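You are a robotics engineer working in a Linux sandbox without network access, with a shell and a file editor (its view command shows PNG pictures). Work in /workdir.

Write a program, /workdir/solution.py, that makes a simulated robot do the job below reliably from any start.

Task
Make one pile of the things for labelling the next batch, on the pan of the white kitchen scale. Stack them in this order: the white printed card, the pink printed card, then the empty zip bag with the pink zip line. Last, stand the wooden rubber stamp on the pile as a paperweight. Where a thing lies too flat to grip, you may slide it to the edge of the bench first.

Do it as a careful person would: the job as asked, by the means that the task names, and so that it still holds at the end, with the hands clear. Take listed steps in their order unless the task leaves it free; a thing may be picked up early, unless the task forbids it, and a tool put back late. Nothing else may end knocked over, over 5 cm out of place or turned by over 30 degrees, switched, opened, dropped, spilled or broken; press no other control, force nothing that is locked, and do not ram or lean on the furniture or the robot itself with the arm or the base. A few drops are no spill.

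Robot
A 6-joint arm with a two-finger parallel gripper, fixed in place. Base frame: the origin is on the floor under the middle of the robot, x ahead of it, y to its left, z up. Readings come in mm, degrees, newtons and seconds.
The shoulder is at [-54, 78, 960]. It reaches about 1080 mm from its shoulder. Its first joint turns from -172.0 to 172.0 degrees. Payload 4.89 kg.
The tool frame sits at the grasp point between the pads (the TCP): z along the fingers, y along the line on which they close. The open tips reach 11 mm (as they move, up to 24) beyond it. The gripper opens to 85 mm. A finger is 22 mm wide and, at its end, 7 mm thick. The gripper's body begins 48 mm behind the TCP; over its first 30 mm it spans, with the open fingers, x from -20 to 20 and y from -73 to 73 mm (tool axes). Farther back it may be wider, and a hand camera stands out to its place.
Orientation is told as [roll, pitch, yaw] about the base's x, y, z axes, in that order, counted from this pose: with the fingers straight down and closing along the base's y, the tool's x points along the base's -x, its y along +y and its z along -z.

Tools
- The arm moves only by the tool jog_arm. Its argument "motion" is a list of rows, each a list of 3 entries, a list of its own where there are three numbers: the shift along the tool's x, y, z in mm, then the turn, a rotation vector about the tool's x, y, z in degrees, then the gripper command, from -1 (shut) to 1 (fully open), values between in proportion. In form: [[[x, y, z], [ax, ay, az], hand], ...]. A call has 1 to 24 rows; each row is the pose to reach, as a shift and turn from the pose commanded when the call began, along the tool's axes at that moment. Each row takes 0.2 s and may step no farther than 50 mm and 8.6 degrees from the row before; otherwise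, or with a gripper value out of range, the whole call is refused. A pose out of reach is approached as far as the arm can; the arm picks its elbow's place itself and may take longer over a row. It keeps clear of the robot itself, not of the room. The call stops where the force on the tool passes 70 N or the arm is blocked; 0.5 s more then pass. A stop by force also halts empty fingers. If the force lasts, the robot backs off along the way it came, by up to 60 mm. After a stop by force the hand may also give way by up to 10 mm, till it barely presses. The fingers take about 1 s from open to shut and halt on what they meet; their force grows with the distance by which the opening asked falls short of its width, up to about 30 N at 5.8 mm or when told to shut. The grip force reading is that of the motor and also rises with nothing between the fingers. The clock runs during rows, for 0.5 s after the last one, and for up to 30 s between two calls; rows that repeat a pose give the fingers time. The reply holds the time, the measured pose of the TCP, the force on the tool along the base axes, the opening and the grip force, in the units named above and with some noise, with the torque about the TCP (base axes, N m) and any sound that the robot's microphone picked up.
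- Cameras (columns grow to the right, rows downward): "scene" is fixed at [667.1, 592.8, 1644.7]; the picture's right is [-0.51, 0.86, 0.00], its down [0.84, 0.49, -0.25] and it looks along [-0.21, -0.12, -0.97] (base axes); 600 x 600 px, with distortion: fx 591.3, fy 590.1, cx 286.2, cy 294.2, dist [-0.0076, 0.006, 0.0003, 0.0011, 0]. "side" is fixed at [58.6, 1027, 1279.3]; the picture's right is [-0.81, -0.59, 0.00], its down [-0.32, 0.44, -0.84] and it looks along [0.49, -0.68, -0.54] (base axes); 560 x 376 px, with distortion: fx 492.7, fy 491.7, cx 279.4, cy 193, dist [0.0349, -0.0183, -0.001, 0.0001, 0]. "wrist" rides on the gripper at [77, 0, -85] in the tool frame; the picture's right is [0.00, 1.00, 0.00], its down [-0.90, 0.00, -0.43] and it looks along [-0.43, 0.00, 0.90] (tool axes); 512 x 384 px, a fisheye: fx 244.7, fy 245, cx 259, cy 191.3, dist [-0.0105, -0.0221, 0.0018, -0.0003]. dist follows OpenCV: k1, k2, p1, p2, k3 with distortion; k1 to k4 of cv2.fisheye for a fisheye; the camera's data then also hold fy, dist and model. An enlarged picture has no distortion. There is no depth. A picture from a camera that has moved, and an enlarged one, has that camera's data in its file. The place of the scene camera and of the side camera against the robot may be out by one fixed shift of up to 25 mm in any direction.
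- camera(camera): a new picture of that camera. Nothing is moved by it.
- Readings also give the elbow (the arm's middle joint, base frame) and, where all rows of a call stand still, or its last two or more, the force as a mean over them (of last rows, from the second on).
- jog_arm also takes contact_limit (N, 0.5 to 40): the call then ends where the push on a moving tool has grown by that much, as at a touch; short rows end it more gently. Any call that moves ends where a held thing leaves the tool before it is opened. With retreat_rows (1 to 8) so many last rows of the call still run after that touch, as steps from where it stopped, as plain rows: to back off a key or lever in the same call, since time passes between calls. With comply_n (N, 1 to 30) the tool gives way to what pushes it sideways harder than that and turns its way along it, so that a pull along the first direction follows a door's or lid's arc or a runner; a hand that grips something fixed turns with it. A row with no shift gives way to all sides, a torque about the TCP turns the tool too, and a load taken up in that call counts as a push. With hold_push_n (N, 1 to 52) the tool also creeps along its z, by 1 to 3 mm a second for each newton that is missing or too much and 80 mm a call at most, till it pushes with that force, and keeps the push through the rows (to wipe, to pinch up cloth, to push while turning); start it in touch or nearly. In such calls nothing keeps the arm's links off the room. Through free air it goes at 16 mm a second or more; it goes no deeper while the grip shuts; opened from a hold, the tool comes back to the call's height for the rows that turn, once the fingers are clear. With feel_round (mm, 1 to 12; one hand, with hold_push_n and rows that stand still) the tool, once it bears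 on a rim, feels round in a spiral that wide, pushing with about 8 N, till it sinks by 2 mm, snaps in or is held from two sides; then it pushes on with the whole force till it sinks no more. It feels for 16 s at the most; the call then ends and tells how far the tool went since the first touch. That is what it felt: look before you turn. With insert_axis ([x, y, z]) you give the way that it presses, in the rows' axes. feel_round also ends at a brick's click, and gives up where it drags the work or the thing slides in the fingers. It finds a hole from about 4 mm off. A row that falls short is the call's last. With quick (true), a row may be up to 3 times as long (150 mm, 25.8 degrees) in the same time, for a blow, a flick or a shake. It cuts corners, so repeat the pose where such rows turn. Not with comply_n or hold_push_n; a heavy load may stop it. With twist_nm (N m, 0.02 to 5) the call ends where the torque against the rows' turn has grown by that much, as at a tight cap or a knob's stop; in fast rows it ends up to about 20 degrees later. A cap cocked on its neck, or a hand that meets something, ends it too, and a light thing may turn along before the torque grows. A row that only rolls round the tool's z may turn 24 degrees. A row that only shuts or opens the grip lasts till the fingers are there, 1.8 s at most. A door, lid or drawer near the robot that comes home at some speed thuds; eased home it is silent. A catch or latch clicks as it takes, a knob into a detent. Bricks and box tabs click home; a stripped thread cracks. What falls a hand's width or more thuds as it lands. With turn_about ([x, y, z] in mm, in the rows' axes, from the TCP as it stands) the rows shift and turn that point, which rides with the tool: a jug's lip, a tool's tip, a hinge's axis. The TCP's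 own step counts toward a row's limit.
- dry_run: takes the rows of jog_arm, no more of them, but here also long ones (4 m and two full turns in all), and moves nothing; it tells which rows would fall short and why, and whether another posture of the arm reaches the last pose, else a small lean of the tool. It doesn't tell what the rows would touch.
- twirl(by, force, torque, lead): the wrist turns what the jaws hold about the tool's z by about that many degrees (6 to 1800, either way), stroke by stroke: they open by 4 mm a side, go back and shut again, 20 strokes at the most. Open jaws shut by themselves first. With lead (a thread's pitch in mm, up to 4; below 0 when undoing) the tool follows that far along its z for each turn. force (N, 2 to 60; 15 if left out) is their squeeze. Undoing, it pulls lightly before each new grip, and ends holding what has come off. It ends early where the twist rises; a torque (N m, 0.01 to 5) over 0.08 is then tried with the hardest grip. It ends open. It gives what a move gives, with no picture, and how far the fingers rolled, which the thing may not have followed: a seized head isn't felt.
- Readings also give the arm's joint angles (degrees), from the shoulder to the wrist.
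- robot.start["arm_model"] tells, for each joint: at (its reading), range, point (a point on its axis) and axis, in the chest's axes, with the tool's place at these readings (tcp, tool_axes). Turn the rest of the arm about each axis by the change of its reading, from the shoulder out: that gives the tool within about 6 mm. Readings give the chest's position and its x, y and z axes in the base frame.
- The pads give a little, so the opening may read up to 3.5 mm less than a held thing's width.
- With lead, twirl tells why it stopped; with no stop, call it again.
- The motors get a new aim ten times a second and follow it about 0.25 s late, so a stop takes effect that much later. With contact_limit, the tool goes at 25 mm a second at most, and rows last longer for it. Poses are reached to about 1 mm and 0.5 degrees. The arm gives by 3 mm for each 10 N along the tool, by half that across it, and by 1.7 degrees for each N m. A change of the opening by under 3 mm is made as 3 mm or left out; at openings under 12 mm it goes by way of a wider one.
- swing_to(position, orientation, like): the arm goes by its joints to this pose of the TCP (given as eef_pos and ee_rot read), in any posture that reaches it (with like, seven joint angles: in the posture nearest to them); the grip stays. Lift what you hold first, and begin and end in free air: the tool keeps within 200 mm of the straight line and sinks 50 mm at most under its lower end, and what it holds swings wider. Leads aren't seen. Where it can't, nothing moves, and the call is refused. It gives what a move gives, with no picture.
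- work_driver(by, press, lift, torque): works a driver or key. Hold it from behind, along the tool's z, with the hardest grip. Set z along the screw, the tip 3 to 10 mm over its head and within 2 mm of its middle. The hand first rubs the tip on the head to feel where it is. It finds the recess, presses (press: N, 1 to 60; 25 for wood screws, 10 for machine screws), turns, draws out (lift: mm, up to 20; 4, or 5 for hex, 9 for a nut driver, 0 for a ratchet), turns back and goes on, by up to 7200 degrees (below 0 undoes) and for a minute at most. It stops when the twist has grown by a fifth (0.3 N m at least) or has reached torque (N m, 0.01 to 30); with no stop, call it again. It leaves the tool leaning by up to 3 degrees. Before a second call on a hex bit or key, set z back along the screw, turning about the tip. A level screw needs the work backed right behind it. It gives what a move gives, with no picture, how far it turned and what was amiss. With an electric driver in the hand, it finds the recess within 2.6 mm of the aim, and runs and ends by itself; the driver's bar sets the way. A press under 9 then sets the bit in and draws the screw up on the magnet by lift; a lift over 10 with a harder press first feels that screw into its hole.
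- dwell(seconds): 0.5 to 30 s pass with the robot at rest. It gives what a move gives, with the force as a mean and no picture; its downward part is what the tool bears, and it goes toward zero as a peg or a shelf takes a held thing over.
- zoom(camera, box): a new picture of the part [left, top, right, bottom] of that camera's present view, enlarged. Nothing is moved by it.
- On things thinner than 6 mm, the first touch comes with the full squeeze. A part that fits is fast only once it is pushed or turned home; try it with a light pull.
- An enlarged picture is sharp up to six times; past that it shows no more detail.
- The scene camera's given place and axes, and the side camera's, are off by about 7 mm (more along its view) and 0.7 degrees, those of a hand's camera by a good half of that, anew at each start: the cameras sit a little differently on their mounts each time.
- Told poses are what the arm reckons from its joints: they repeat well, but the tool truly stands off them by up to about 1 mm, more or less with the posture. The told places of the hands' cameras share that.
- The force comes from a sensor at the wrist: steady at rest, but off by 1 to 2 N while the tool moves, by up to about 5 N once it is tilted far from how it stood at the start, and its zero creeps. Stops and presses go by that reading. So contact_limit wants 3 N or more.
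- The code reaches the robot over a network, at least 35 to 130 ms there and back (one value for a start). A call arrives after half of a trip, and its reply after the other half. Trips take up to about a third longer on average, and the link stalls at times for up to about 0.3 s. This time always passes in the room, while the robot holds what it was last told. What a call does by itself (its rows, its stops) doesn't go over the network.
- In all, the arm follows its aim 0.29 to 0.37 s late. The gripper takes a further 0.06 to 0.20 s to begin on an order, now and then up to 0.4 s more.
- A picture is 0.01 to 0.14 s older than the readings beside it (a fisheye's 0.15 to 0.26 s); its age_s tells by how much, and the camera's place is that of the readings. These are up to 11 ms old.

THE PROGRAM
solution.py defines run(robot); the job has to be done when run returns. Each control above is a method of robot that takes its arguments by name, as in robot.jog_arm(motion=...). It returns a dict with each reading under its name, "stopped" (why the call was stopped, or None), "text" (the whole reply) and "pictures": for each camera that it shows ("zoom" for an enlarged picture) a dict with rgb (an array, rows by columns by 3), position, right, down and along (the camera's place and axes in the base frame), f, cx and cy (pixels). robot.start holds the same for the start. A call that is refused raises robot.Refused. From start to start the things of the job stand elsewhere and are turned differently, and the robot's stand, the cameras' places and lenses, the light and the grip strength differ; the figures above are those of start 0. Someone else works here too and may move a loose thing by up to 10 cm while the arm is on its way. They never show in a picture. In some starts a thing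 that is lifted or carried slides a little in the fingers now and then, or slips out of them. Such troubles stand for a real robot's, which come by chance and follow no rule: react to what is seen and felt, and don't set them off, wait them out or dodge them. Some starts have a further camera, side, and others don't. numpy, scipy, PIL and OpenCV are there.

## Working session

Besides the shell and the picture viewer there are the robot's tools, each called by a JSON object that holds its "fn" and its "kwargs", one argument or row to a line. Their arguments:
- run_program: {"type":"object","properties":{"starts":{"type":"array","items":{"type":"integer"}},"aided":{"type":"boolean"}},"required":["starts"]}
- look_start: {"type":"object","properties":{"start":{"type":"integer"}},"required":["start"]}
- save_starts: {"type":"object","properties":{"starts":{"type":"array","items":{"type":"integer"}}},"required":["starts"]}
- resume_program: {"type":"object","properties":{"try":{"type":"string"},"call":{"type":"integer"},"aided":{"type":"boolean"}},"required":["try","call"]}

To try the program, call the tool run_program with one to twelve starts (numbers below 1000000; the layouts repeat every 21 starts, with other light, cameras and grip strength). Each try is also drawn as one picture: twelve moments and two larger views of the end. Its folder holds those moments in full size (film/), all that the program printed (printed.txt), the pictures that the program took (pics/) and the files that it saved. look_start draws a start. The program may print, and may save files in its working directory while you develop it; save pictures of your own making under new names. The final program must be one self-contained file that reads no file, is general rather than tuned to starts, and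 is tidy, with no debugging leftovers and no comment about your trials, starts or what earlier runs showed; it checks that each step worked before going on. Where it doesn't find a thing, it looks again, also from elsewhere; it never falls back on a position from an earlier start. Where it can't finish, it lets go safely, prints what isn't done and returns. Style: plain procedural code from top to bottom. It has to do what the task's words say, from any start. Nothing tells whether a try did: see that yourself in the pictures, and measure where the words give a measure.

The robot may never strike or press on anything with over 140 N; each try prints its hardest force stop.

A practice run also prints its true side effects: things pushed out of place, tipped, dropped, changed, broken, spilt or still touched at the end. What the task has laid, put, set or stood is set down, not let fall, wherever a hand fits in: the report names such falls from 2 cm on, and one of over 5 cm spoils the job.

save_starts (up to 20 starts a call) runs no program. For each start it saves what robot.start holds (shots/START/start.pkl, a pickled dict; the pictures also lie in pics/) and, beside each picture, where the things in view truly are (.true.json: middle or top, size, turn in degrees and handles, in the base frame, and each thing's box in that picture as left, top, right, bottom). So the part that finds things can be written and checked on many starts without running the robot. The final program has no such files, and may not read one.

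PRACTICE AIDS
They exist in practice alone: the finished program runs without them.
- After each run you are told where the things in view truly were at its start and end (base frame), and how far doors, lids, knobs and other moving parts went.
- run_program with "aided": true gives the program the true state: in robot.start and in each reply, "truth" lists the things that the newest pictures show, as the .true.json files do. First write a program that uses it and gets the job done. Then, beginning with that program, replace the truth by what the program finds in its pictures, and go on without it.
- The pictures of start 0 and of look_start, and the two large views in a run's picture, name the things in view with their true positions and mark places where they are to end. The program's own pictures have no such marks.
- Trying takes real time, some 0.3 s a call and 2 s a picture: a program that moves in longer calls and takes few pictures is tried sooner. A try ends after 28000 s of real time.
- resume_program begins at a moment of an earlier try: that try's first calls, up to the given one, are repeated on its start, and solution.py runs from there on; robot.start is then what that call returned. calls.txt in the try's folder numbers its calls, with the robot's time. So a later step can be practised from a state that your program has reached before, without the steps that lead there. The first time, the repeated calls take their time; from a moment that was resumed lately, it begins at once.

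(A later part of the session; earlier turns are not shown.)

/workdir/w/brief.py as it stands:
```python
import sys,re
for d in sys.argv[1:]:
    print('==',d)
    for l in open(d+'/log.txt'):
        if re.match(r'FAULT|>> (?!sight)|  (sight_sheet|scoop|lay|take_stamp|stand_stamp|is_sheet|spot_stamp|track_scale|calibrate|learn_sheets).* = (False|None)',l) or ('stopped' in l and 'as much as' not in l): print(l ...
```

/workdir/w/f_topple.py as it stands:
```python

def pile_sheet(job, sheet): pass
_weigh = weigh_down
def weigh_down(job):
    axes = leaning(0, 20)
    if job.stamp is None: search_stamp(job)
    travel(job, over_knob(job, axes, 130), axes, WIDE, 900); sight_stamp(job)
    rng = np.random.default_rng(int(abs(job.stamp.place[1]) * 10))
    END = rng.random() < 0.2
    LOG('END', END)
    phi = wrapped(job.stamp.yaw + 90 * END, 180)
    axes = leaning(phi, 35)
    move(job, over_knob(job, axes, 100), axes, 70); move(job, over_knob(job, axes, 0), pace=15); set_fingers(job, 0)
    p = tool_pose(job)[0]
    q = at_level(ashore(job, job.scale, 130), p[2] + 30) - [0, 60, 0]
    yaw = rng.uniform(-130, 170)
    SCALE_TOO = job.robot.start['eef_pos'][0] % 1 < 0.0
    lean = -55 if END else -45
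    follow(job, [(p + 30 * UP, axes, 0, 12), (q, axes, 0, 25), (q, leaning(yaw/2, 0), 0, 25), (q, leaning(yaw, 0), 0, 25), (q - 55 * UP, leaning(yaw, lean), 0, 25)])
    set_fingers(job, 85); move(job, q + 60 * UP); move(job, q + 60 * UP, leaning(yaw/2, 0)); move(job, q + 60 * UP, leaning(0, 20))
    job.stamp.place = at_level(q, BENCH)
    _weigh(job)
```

{"fn": "run_program", "kwargs": {
  "starts": [31,32,33,34],
  "aided": true
}}

```text
start 31: the program ran to its end; ended at 214 s after 145 calls; force stops 0; side effects: none; picture: runs/019_start31/film.png
truly, at the start (base frame, mm): spare white card middle [490.0, 610.0, 722.0], its own corners [[429.0, 568.0, 720.0], [556.0, 577.0, 720.0], [551.0, 652.0, 720.0], [424.0, 643.0, 720.0]], 100% lying open; kitchen scale pan top [773.0, 445.0, 738.0], turned -90.0 degrees; batch card middle [490.0, 510.0, 722.0], its own corners [[427.0, 472.0, 720.0], [553.0, 472.0, 720.0], [553.0, 548.0, 720.0], [427.0, 548.0, 720.0]], 100% lying open; large zip bag middle [508.0, 730.0, 721.0], its own corners [[574.0, 690.0, 721.0], [571.0, 775.0, 721.0], [446.0, 770.0, 720.0], [449.0, 685.0, 720.0]], 100% lying open; rubber stamp middle [566.0, 133.0, 759.0], turned -55.0 degrees; mixed cracker bag middle [682.0, 138.0, 908.0], turned -110.0 degrees; mixed cracker bag middle [724.0, 137.0, 914.0], turned -171.0 degrees; mixed cracker bag middle [674.0, 131.0, 851.0], turned -123.0 degrees; mixed cracker bag middle [750.0, 182.0, 887.0], turned -167.0 degrees; kitchen scale tare button middle [669.0, 390.0, 739.0], slid to -0.0 (shut 0.0, open 2.0); mixed cracker bag middle [663.0, 71.0, 886.0], turned -76.0 degrees; mixed cracker bag middle [692.0, 107.0, 860.0], turned -78.0 degrees; mixed cracker bag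 middle [729.0, 174.0, 827.0], turned -142.0 degrees; mixed cracker bag middle [720.0, 79.0, 908.0], turned -90.0 degrees; mixed cracker bag middle [729.0, 84.0, 889.0], turned 152.0 degrees; mixed cracker bag middle [697.0, 153.0, 770.0], turned -136.0 degrees
truly, at the end (base frame, mm): spare white card middle [774.0, 446.0, 739.0], its own corners [[710.0, 408.0, 739.0], [837.0, 407.0, 738.0], [837.0, 483.0, 738.0], [710.0, 484.0, 738.0]], 100% lying open; kitchen scale pan top [773.0, 445.0, 738.0], turned -90.0 degrees; batch card middle [777.0, 445.0, 739.0], its own corners [[713.0, 407.0, 739.0], [840.0, 407.0, 739.0], [840.0, 483.0, 739.0], [713.0, 483.0, 739.0]], 100% lying open; large zip bag middle [769.0, 445.0, 740.0], its own corners [[833.0, 403.0, 740.0], [833.0, 487.0, 741.0], [708.0, 487.0, 740.0], [708.0, 402.0, 740.0]], 100% lying open; rubber stamp middle [771.0, 445.0, 779.0], turned -59.0 degrees; kitchen scale middle [755.0, 445.0, 729.0], turned -90.0 degrees; kitchen scale tare button middle [669.0, 390.0, 739.0], slid to -0.0 (shut 0.0, open 2.0); spoon middle [755.0, 570.0, 729.0], turned 178.0 degrees; mixed cracker bag middle [750.0, 182.0, 887.0], turned -167.0 degrees; mixed cracker bag middle [729.0, 174.0, 827.0], turned -142.0 degrees; mixed cracker bag middle [821.0, 169.0, 890.0], turned 145.0 degrees; small yellow bowl middle [965.0, 425.0, 744.0], turned 0.0 degrees; mixed cracker bag middle [794.0, 170.0, 820.0], turned 154.0 degrees; mixed cracker bag middle [724.0, 137.0, 914.0], turned -171.0 degrees; mixed cracker bag middle [682.0, 138.0, 908.0], turned -110.0 degrees; mixed cracker bag middle [786.0, 141.0, 891.0], turned 18.0 degrees
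truly, parts that move: kitchen scale tare button slides from 0 (shut) to 2 (open) mm: -0 at the start, -0 to -0 on the way, -0 at the end; sealer timer dial turns from -120 (shut) to 120 (open) degrees: -85.7 at the start, -85.7 to -85.7 on the way, -85.7 at the end; sealer arm turns from -22 (shut) to 0 (open) degrees: -22 at the start, -22 to -22 on the way, -22 at the end
Done: the white card, the pink card and the zip bag lie on the pan, under the stamp.

start 32: the program ran to its end; ended at 215 s after 136 calls; force stops 0; side effects: none; picture: runs/019_start32/film.png
truly, at the start (base frame, mm): spare white card middle [490.0, 660.0, 722.0], its own corners [[429.0, 618.0, 720.0], [556.0, 627.0, 720.0], [551.0, 702.0, 720.0], [424.0, 693.0, 720.0]], 100% lying open; kitchen scale pan top [773.0, 495.0, 738.0], turned -90.0 degrees; batch card middle [490.0, 560.0, 722.0], its own corners [[427.0, 522.0, 720.0], [553.0, 522.0, 720.0], [553.0, 598.0, 720.0], [427.0, 598.0, 720.0]], 100% lying open; large zip bag middle [508.0, 780.0, 721.0], its own corners [[574.0, 740.0, 721.0], [571.0, 825.0, 721.0], [446.0, 820.0, 720.0], [449.0, 735.0, 720.0]], 100% lying open; rubber stamp middle [497.0, 106.0, 759.0], turned 114.0 degrees; mixed cracker bag middle [709.0, 60.0, 873.0], turned -40.0 degrees; mixed cracker bag middle [663.0, 121.0, 886.0], turned -76.0 degrees; mixed cracker bag middle [674.0, 108.0, 821.0], turned -83.0 degrees; mixed cracker bag middle [722.0, 97.0, 918.0], turned 154.0 degrees; mixed cracker bag middle [720.0, 129.0, 908.0], turned -90.0 degrees; mixed cracker bag middle [773.0, 49.0, 900.0], turned 60.0 degrees; mixed cracker bag middle [692.0, 157.0, 860.0], turned -78.0 degrees; mixed cracker bag middle [729.0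, 134.0, 889.0], turned 152.0 degrees; mixed cracker bag middle [674.0, 181.0, 851.0], turned -123.0 degrees; mixed cracker bag middle [682.0, 188.0, 908.0], turned -110.0 degrees; mixed cracker bag middle [793.0, 42.0, 860.0], turned -162.0 degrees
truly, at the end (base frame, mm): spare white card middle [774.0, 494.0, 739.0], its own corners [[711.0, 456.0, 739.0], [838.0, 456.0, 738.0], [838.0, 532.0, 738.0], [711.0, 532.0, 738.0]], 100% lying open; kitchen scale pan top [773.0, 495.0, 738.0], turned -90.0 degrees; batch card middle [774.0, 495.0, 739.0], its own corners [[710.0, 457.0, 739.0], [837.0, 457.0, 739.0], [837.0, 533.0, 739.0], [710.0, 533.0, 739.0]], 100% lying open; large zip bag middle [767.0, 493.0, 740.0], its own corners [[831.0, 450.0, 740.0], [831.0, 535.0, 741.0], [706.0, 535.0, 740.0], [706.0, 451.0, 740.0]], 100% lying open; rubber stamp middle [771.0, 495.0, 779.0], turned 112.0 degrees; kitchen scale middle [755.0, 495.0, 729.0], turned -90.0 degrees; kitchen scale tare button middle [669.0, 440.0, 739.0], slid to -0.0 (shut 0.0, open 2.0); spoon middle [755.0, 620.0, 729.0], turned 178.0 degrees; mixed cracker bag middle [750.0, 232.0, 887.0], turned -167.0 degrees; mixed cracker bag middle [729.0, 224.0, 827.0], turned -142.0 degrees; mixed cracker bag middle [821.0, 219.0, 890.0], turned 145.0 degrees; small yellow bowl middle [965.0, 475.0, 744.0], turned 0.0 degrees; mixed cracker bag middle [794.0, 220.0, 820.0], turned 154.0 degrees; mixed cracker bag middle [724.0, 187.0, 914.0], turned -171.0 degrees; mixed cracker bag middle [682.0, 188.0, 908.0], turned -110.0 degrees; mixed cracker bag middle [786.0, 191.0, 891.0], turned 18.0 degrees
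truly, parts that move: sealer timer dial turns from -120 (shut) to 120 (open) degrees: -85.7 at the start, -85.7 to -85.7 on the way, -85.7 at the end; sealer arm turns from -22 (shut) to 0 (open) degrees: -22 at the start, -22 to -22 on the way, -22 at the end; kitchen scale tare button slides from 0 (shut) to 2 (open) mm: -0 at the start, -0 to -0 on the way, -0 at the end
Done: the white card, the pink card and the zip bag lie on the pan, under the stamp.

start 33: the program ran to its end; ended at 333 s after 287 calls; force stops 0; side effects: none; picture: runs/019_start33/film.png
truly, at the start (base frame, mm): spare white card middle [490.0, 660.0, 722.0], its own corners [[429.0, 618.0, 720.0], [556.0, 627.0, 720.0], [551.0, 702.0, 720.0], [424.0, 693.0, 720.0]], 100% lying open; kitchen scale pan top [773.0, 495.0, 738.0], turned -90.0 degrees; batch card middle [490.0, 560.0, 722.0], its own corners [[427.0, 522.0, 720.0], [553.0, 522.0, 720.0], [553.0, 598.0, 720.0], [427.0, 598.0, 720.0]], 100% lying open; large zip bag middle [508.0, 780.0, 721.0], its own corners [[574.0, 740.0, 721.0], [571.0, 825.0, 721.0], [446.0, 820.0, 720.0], [449.0, 735.0, 720.0]], 100% lying open; rubber stamp middle [502.0, 173.0, 759.0], turned -80.0 degrees
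truly, at the end (base frame, mm): spare white card middle [779.0, 474.0, 739.0], its own corners [[717.0, 434.0, 738.0], [844.0, 439.0, 738.0], [841.0, 515.0, 738.0], [714.0, 510.0, 738.0]], 100% lying open; kitchen scale pan top [773.0, 495.0, 738.0], turned -90.0 degrees; batch card middle [778.0, 476.0, 739.0], its own corners [[716.0, 436.0, 739.0], [843.0, 441.0, 739.0], [840.0, 517.0, 739.0], [713.0, 511.0, 739.0]], 100% lying open; large zip bag middle [773.0, 453.0, 740.0], its own corners [[837.0, 410.0, 738.0], [838.0, 495.0, 740.0], [713.0, 496.0, 740.0], [712.0, 412.0, 738.0]], 100% lying open; rubber stamp middle [775.0, 494.0, 779.0], turned -81.0 degrees; kitchen scale middle [755.0, 495.0, 729.0], turned -90.0 degrees; kitchen scale tare button middle [669.0, 440.0, 739.0], slid to -0.0 (shut 0.0, open 2.0); spoon middle [755.0, 620.0, 729.0], turned 178.0 degrees; mixed cracker bag middle [757.0, 213.0, 885.0], turned -170.0 degrees; small yellow bowl middle [965.0, 475.0, 744.0], turned 0.0 degrees; mixed cracker bag middle [735.0, 206.0, 827.0], turned -146.0 degrees; mixed cracker bag middle [828.0, 196.0, 888.0], turned 141.0 degrees; mixed cracker bag middle [730.0, 169.0, 913.0], turned -173.0 degrees; mixed cracker bag middle [800.0, 199.0, 820.0], turned 152.0 degrees; mixed cracker bag middle [687.0, 172.0, 908.0], turned -112.0 degrees; cream cracker middle [956.0, 635.0, 727.0], turned 180.0 degrees
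truly, parts that move: sealer arm turns from -22 (shut) to 0 (open) degrees: -22 at the start, -22 to -22 on the way, -22 at the end; sealer timer dial turns from -120 (shut) to 120 (open) degrees: -85.7 at the start, -85.7 to -85.7 on the way, -85.7 at the end; kitchen scale tare button slides from 0 (shut) to 2 (open) mm: -0 at the start, -0 to -0 on the way, -0 at the end
EVENT search_sheet [('pink card', [548.9, 628.7, 721.0], 25.95)]
EVENT search_sheet [('pink card', [393.9, 629.3, 721.0], -0.66)]
Done: the white card, the pink card and the zip bag lie on the pan, under the stamp.

start 34: the program ran to its end; ended at 230 s after 155 calls; force stops 0; side effects: none; picture: runs/019_start34/film.png
truly, at the start (base frame, mm): spare white card middle [540.0, 610.0, 722.0], its own corners [[479.0, 568.0, 720.0], [606.0, 577.0, 720.0], [601.0, 652.0, 720.0], [474.0, 643.0, 720.0]], 100% lying open; kitchen scale pan top [823.0, 445.0, 738.0], turned -90.0 degrees; batch card middle [540.0, 510.0, 722.0], its own corners [[477.0, 472.0, 720.0], [603.0, 472.0, 720.0], [603.0, 548.0, 720.0], [477.0, 548.0, 720.0]], 100% lying open; large zip bag middle [558.0, 730.0, 721.0], its own corners [[624.0, 690.0, 721.0], [621.0, 775.0, 721.0], [496.0, 770.0, 720.0], [499.0, 685.0, 720.0]], 100% lying open; rubber stamp middle [481.0, 31.0, 759.0], turned -53.0 degrees; kitchen scale tare button middle [719.0, 390.0, 739.0], slid to -0.0 (shut 0.0, open 2.0); spoon middle [805.0, 570.0, 729.0], turned 178.0 degrees
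truly, at the end (base frame, mm): spare white card middle [824.0, 443.0, 739.0], its own corners [[760.0, 405.0, 739.0], [887.0, 405.0, 738.0], [887.0, 481.0, 738.0], [760.0, 481.0, 738.0]], 100% lying open; kitchen scale pan top [823.0, 445.0, 738.0], turned -90.0 degrees; batch card middle [827.0, 444.0, 739.0], its own corners [[764.0, 405.0, 739.0], [891.0, 406.0, 739.0], [891.0, 482.0, 739.0], [764.0, 481.0, 739.0]], 100% lying open; large zip bag middle [818.0, 464.0, 740.0], its own corners [[884.0, 424.0, 739.0], [881.0, 509.0, 738.0], [756.0, 504.0, 738.0], [759.0, 420.0, 741.0]], 100% lying open; rubber stamp middle [824.0, 445.0, 779.0], turned -53.0 degrees; kitchen scale middle [805.0, 445.0, 729.0], turned -90.0 degrees; kitchen scale tare button middle [719.0, 390.0, 739.0], slid to -0.0 (shut 0.0, open 2.0); spoon middle [805.0, 570.0, 729.0], turned 178.0 degrees; mixed cracker bag middle [800.0, 182.0, 887.0], turned -167.0 degrees; mixed cracker bag middle [779.0, 174.0, 827.0], turned -142.0 degrees; mixed cracker bag middle [871.0, 169.0, 890.0], turned 145.0 degrees; small yellow bowl middle [1015.0, 425.0, 744.0], turned 0.0 degrees; mixed cracker bag middle [844.0, 170.0, 820.0], turned 154.0 degrees; mixed cracker bag middle [774.0, 137.0, 914.0], turned -171.0 degrees; mixed cracker bag middle [732.0, 138.0, 908.0], turned -110.0 degrees; mixed cracker bag middle [836.0, 141.0, 891.0], turned 18.0 degrees
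truly, parts that move: kitchen scale tare button slides from 0 (shut) to 2 (open) mm: -0 at the start, -0 to -0 on the way, -0 at the end; sealer arm turns from -22 (shut) to 0 (open) degrees: -22 at the start, -22 to -22 on the way, -22 at the end; sealer timer dial turns from -120 (shut) to 120 (open) degrees: -85.7 at the start, -85.7 to -85.7 on the way, -85.7 at the end
Done: the white card, the pink card and the zip bag lie on the pan, under the stamp.
```

```bash
cd /workdir
python3 w/brief.py runs/019_start33 runs/019_start34 | cut -c1-140; grep -A14 "lay ('zip bag'.* = True" runs/019_start34/log.txt | cut -c1-200
```

```text
== runs/019_start33
  spot_stamp = None (0.6s)
FAULT move [429.3 667.8 721. ] 23.943162122332797
>> drag ('white card', [490.7, 660.6, 721.0], 3.9) [[[429.3, 667.8, 721.0], 23.94]]
FAULT belief before drag [15.3 46.4  0. ]
>> drag ('white card', [446.0, 715.4, 721.0], 23.9) [[[446.0, 645.4, 721.0], np.float64(0.0)], [[393.9, 645.4, 721.0], np.float64(0.0)]]
>> drag ('white card', [430.4, 668.9, 721.0], 23.82) [[[393.9, 668.9, 721.0], np.float64(-0.0)]]
FAULT belief before scoop [ 0 28  0]
>> scoop ('white card', [396.3, 697.3, 721.0], -0.54)
>> lay ('white card', [396.3, 697.3, 721.0], -0.54) 32.59
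>> drag ('white card', [770.4, 463.5, 739.0], -3.0) [[[773.7, 496.2, 739.0], np.float64(-0.11)]]
>> drag ('white card', [767.4, 459.5, 739.0], -3.0) [[[773.6, 495.8, 739.0], np.float64(-0.0)]]
>> drag ('white card', [765.4, 456.5, 739.0], -3.0) [[[774.1, 495.0, 739.0], np.float64(-0.14)]]
>> drag ('white card', [763.4, 451.5, 739.0], -3.0) [[[773.6, 495.7, 739.0], np.float64(-0.24)]]
>> drag ('white card', [762.4, 447.5, 739.0], -3.0) [[[773.8, 494.0, 739.0], np.float64(-0.5)]]
>> drag ('white card', [762.4, 447.5, 739.0], -3.0) [[[774.3, 493.3, 739.0], np.float64(-0.53)]]
>> drag ('white card', [761.4, 446.5, 739.0], -3.0) [[[773.4, 494.0, 739.0], np.float64(-0.58)]]
FAULT move [548.2 629.8 721. ] 26.445128349999276
>> drag ('pink card', [490.2, 560.9, 721.0], -0.18) [[[548.2, 629.8, 721.0], 26.45]]
  is_sheet ('pink card', [490.2, 561.6, 721.0], -0.2) = False (0.0s)
  is_sheet ('pink card', [490.2, 561.6, 721.0], -0.2) = False (0.0s)
  sight_sheet ('pink card', [490.2, 561.6, 721.0], -0.2) = False (0.7s)
>> search_sheet ('pink card', [490.2, 561.6, 721.0], -0.2)
  is_sheet ('pink card', [490.2, 561.6, 721.0], -0.2) = False (0.0s)
  is_sheet ('pink card', [490.2, 561.6, 721.0], -0.2) = False (0.0s)
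  is_sheet ('pink card', [490.2, 561.6, 721.0], -0.2) = False (0.0s)
  is_sheet ('pink card', [490.2, 561.6, 721.0], -0.2) = False (0.0s)
  is_sheet ('pink card', [490.2, 561.6, 721.0], -0.2) = False (0.0s)
  is_sheet ('pink card', [490.2, 561.6, 721.0], -0.2) = False (0.0s)
  is_sheet ('pink card', [490.2, 561.6, 721.0], -0.2) = False (0.0s)
  is_sheet ('pink card', [490.2, 561.6, 721.0], -0.2) = False (0.0s)
  is_sheet ('pink card', [490.2, 561.6, 721.0], -0.2) = False (0.0s)
>> drag ('pink card', [549.6, 628.4, 721.0], 25.97) [[[393.9, 628.4, 721.0], np.float64(-0.0)]]
FAULT belief before scoop [ 0 70  0]
>> scoop ('pink card', [395.1, 698.6, 721.0], -0.2)
  scoop ('pink card', [395.1, 698.6, 721.0], -0.2) = None (0.0s)
  is_sheet ('pink card', [395.1, 698.6, 721.0], -0.2) = False (0.0s)
  is_sheet ('pink card', [395.1, 698.6, 721.0], -0.2) = False (0.0s)
  is_sheet ('pink card', [395.1, 698.6, 721.0], -0.2) = False (0.0s)
  sight_sheet ('pink card', [395.1, 698.6, 721.0], -0.2) = False (0.7s)
>> search_sheet ('pink card', [395.1, 698.6, 721.0], -0.2)
>> scoop ('pink card', [395.4, 628.5, 721.0], -0.21)
FAULT belief scale [  8.6 -60.    0. ]
>> lay ('pink card', [395.4, 628.5, 721.0], -0.21) 33.6
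FAULT move [454.6 834.2 721. ] -7.418855883499612
>> drag ('zip bag', [510.2, 780.9, 721.0], 1.94) [[[454.6, 834.2, 721.0], -7.42]]
>> drag ('zip bag', [454.9, 832.3, 721.0], -7.08) [[[400.9, 832.3, 721.0], np.float64(0.0)]]
FAULT belief before scoop [ 0 22  0]
>> scoop ('zip bag', [402.5, 853.7, 721.0], -0.08)
>> lay ('zip bag', [402.5, 853.7, 721.0], -0.08) 22.61
>> drag ('zip bag', [774.0, 515.4, 739.0], -3.0) [[[773.9, 496.1, 739.0], np.float64(-0.17)]]
FAULT belief scale [ 30.  -49.5   0. ]
>> search_stamp
>> take_stamp ..
>> stand_stamp ..
== runs/019_start34
  spot_stamp = None (0.6s)
FAULT move [606.6 622.7 721. ] -14.572318859024026
>> drag ('white card', [540.0, 609.5, 721.0], 4.38) [[[606.6, 622.7, 721.0], -14.57]]
FAULT belief before drag [ 0.8 50.   0. ]
>> drag ('white card', [606.7, 673.4, 721.0], -14.01) [[[607.4, 593.4, 721.0], np.float64(0.5)], [[443.4, 592.0, 721.0], np.float64(0.5)]]
>> drag ('white card', [605.7, 623.5, 721.0], -14.12) [[[605.7, 623.5, 721.0], np.float64(0.5)], [[443.2, 622.1, 721.0], np.float64(0.5)]]
>> scoop ('white card', [442.6, 621.9, 721.0], 0.09)
FAULT belief scale [30.  53.5  0. ]
>> lay ('white card', [442.6, 621.9, 721.0], 0.09) 36.26
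FAULT move [479.3 564.5 721. ] -23.958760256576895
>> drag ('pink card', [539.8, 509.6, 721.0], 0.4) [[[479.3, 564.5, 721.0], -23.96]]
FAULT belief before drag [33.1 64.   0. ]
>> drag ('pink card', [512.3, 627.7, 721.0], -23.89) [[[443.1, 627.1, 721.0], np.float64(0.5)]]
>> drag ('pink card', [479.5, 564.0, 721.0], -23.96) [[[443.7, 563.6, 721.0], np.float64(0.5)]]
>> scoop ('pink card', [445.5, 563.4, 721.0], 0.49)
>> lay ('pink card', [445.5, 563.4, 721.0], 0.49) 33.16
FAULT move [644.4 731.7 721. ] 25.88976396246894
>> drag ('zip bag', [559.9, 729.5, 721.0], 2.42) [[[644.4, 731.7, 721.0], 25.89]]
>> drag ('zip bag', [616.8, 730.9, 721.0], 19.44) [[[616.8, 730.9, 721.0], np.float64(0.5)], [[449.2, 729.5, 721.0], np.float64(0.5)]]
FAULT belief before scoop [  0 -22   0]
>> scoop ('zip bag', [449.4, 708.1, 721.0], 0.12)
FAULT belief scale [-72.   36.3   0. ]
>> lay ('zip bag', [449.4, 708.1, 721.0], 0.12) 25.24
FAULT belief scale [-15.5  94.1   0. ]
>> search_stamp
  spot_stamp = None (0.2s)
>> take_stamp ..
>> stand_stamp ..
  lay ('zip bag', [824.6, 443.5, 739.0], 0.41) = True (0.2s)
>> sight_sheet ('zip bag', [824.6, 443.5, 739.0], 0.41)
   #132 t194.0 p [825.2, 388.3, 870.1] r [-0.1, 0.1, -89.5] F [0.7, -0.2, -0.1] o 85.2 0.0 9   
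   #133 camera {'camera': 'wrist'}
  outlines = [[[804.9, 445.1, 738.0], 0.43, 0.98]] (0.1s)
  track_scale = True (0.1s)
    scale [804.9, 445.1, 738.0] 0.43
  outlines = [] (0.0s)
   #134 zoom {'camera': 'wrist', 'box': [146, 0, 379, 212]}
  marked_places ('zip bag', [824.6, 443.5, 739.0], 0.41) = [[[819.6, 461.5, 739.0], 3.0, 0.99], [[817.6, 501.5, 739.0], 3.0, 0.77], [[820.6, 421.5, 739.0], 0.0, 0.68]] (0.5s)
  spot_sheet ('zip bag', [819.6, 461.5, 739.0], 3.0) = True (0.5s)
  sight_sheet ('zip bag', [819.6, 461.5, 739.0], 3.0) = True (0.6s)
FAULT belief scale [-15.5  94.1   0. ]
>> search_stamp
   #135 t199.2 p [584.9, 336.7, 1024.8] r [-0.2, 0.0, 0.4] F [0.8, 0.1, -0.1] o 84.7 0.1 19   
```

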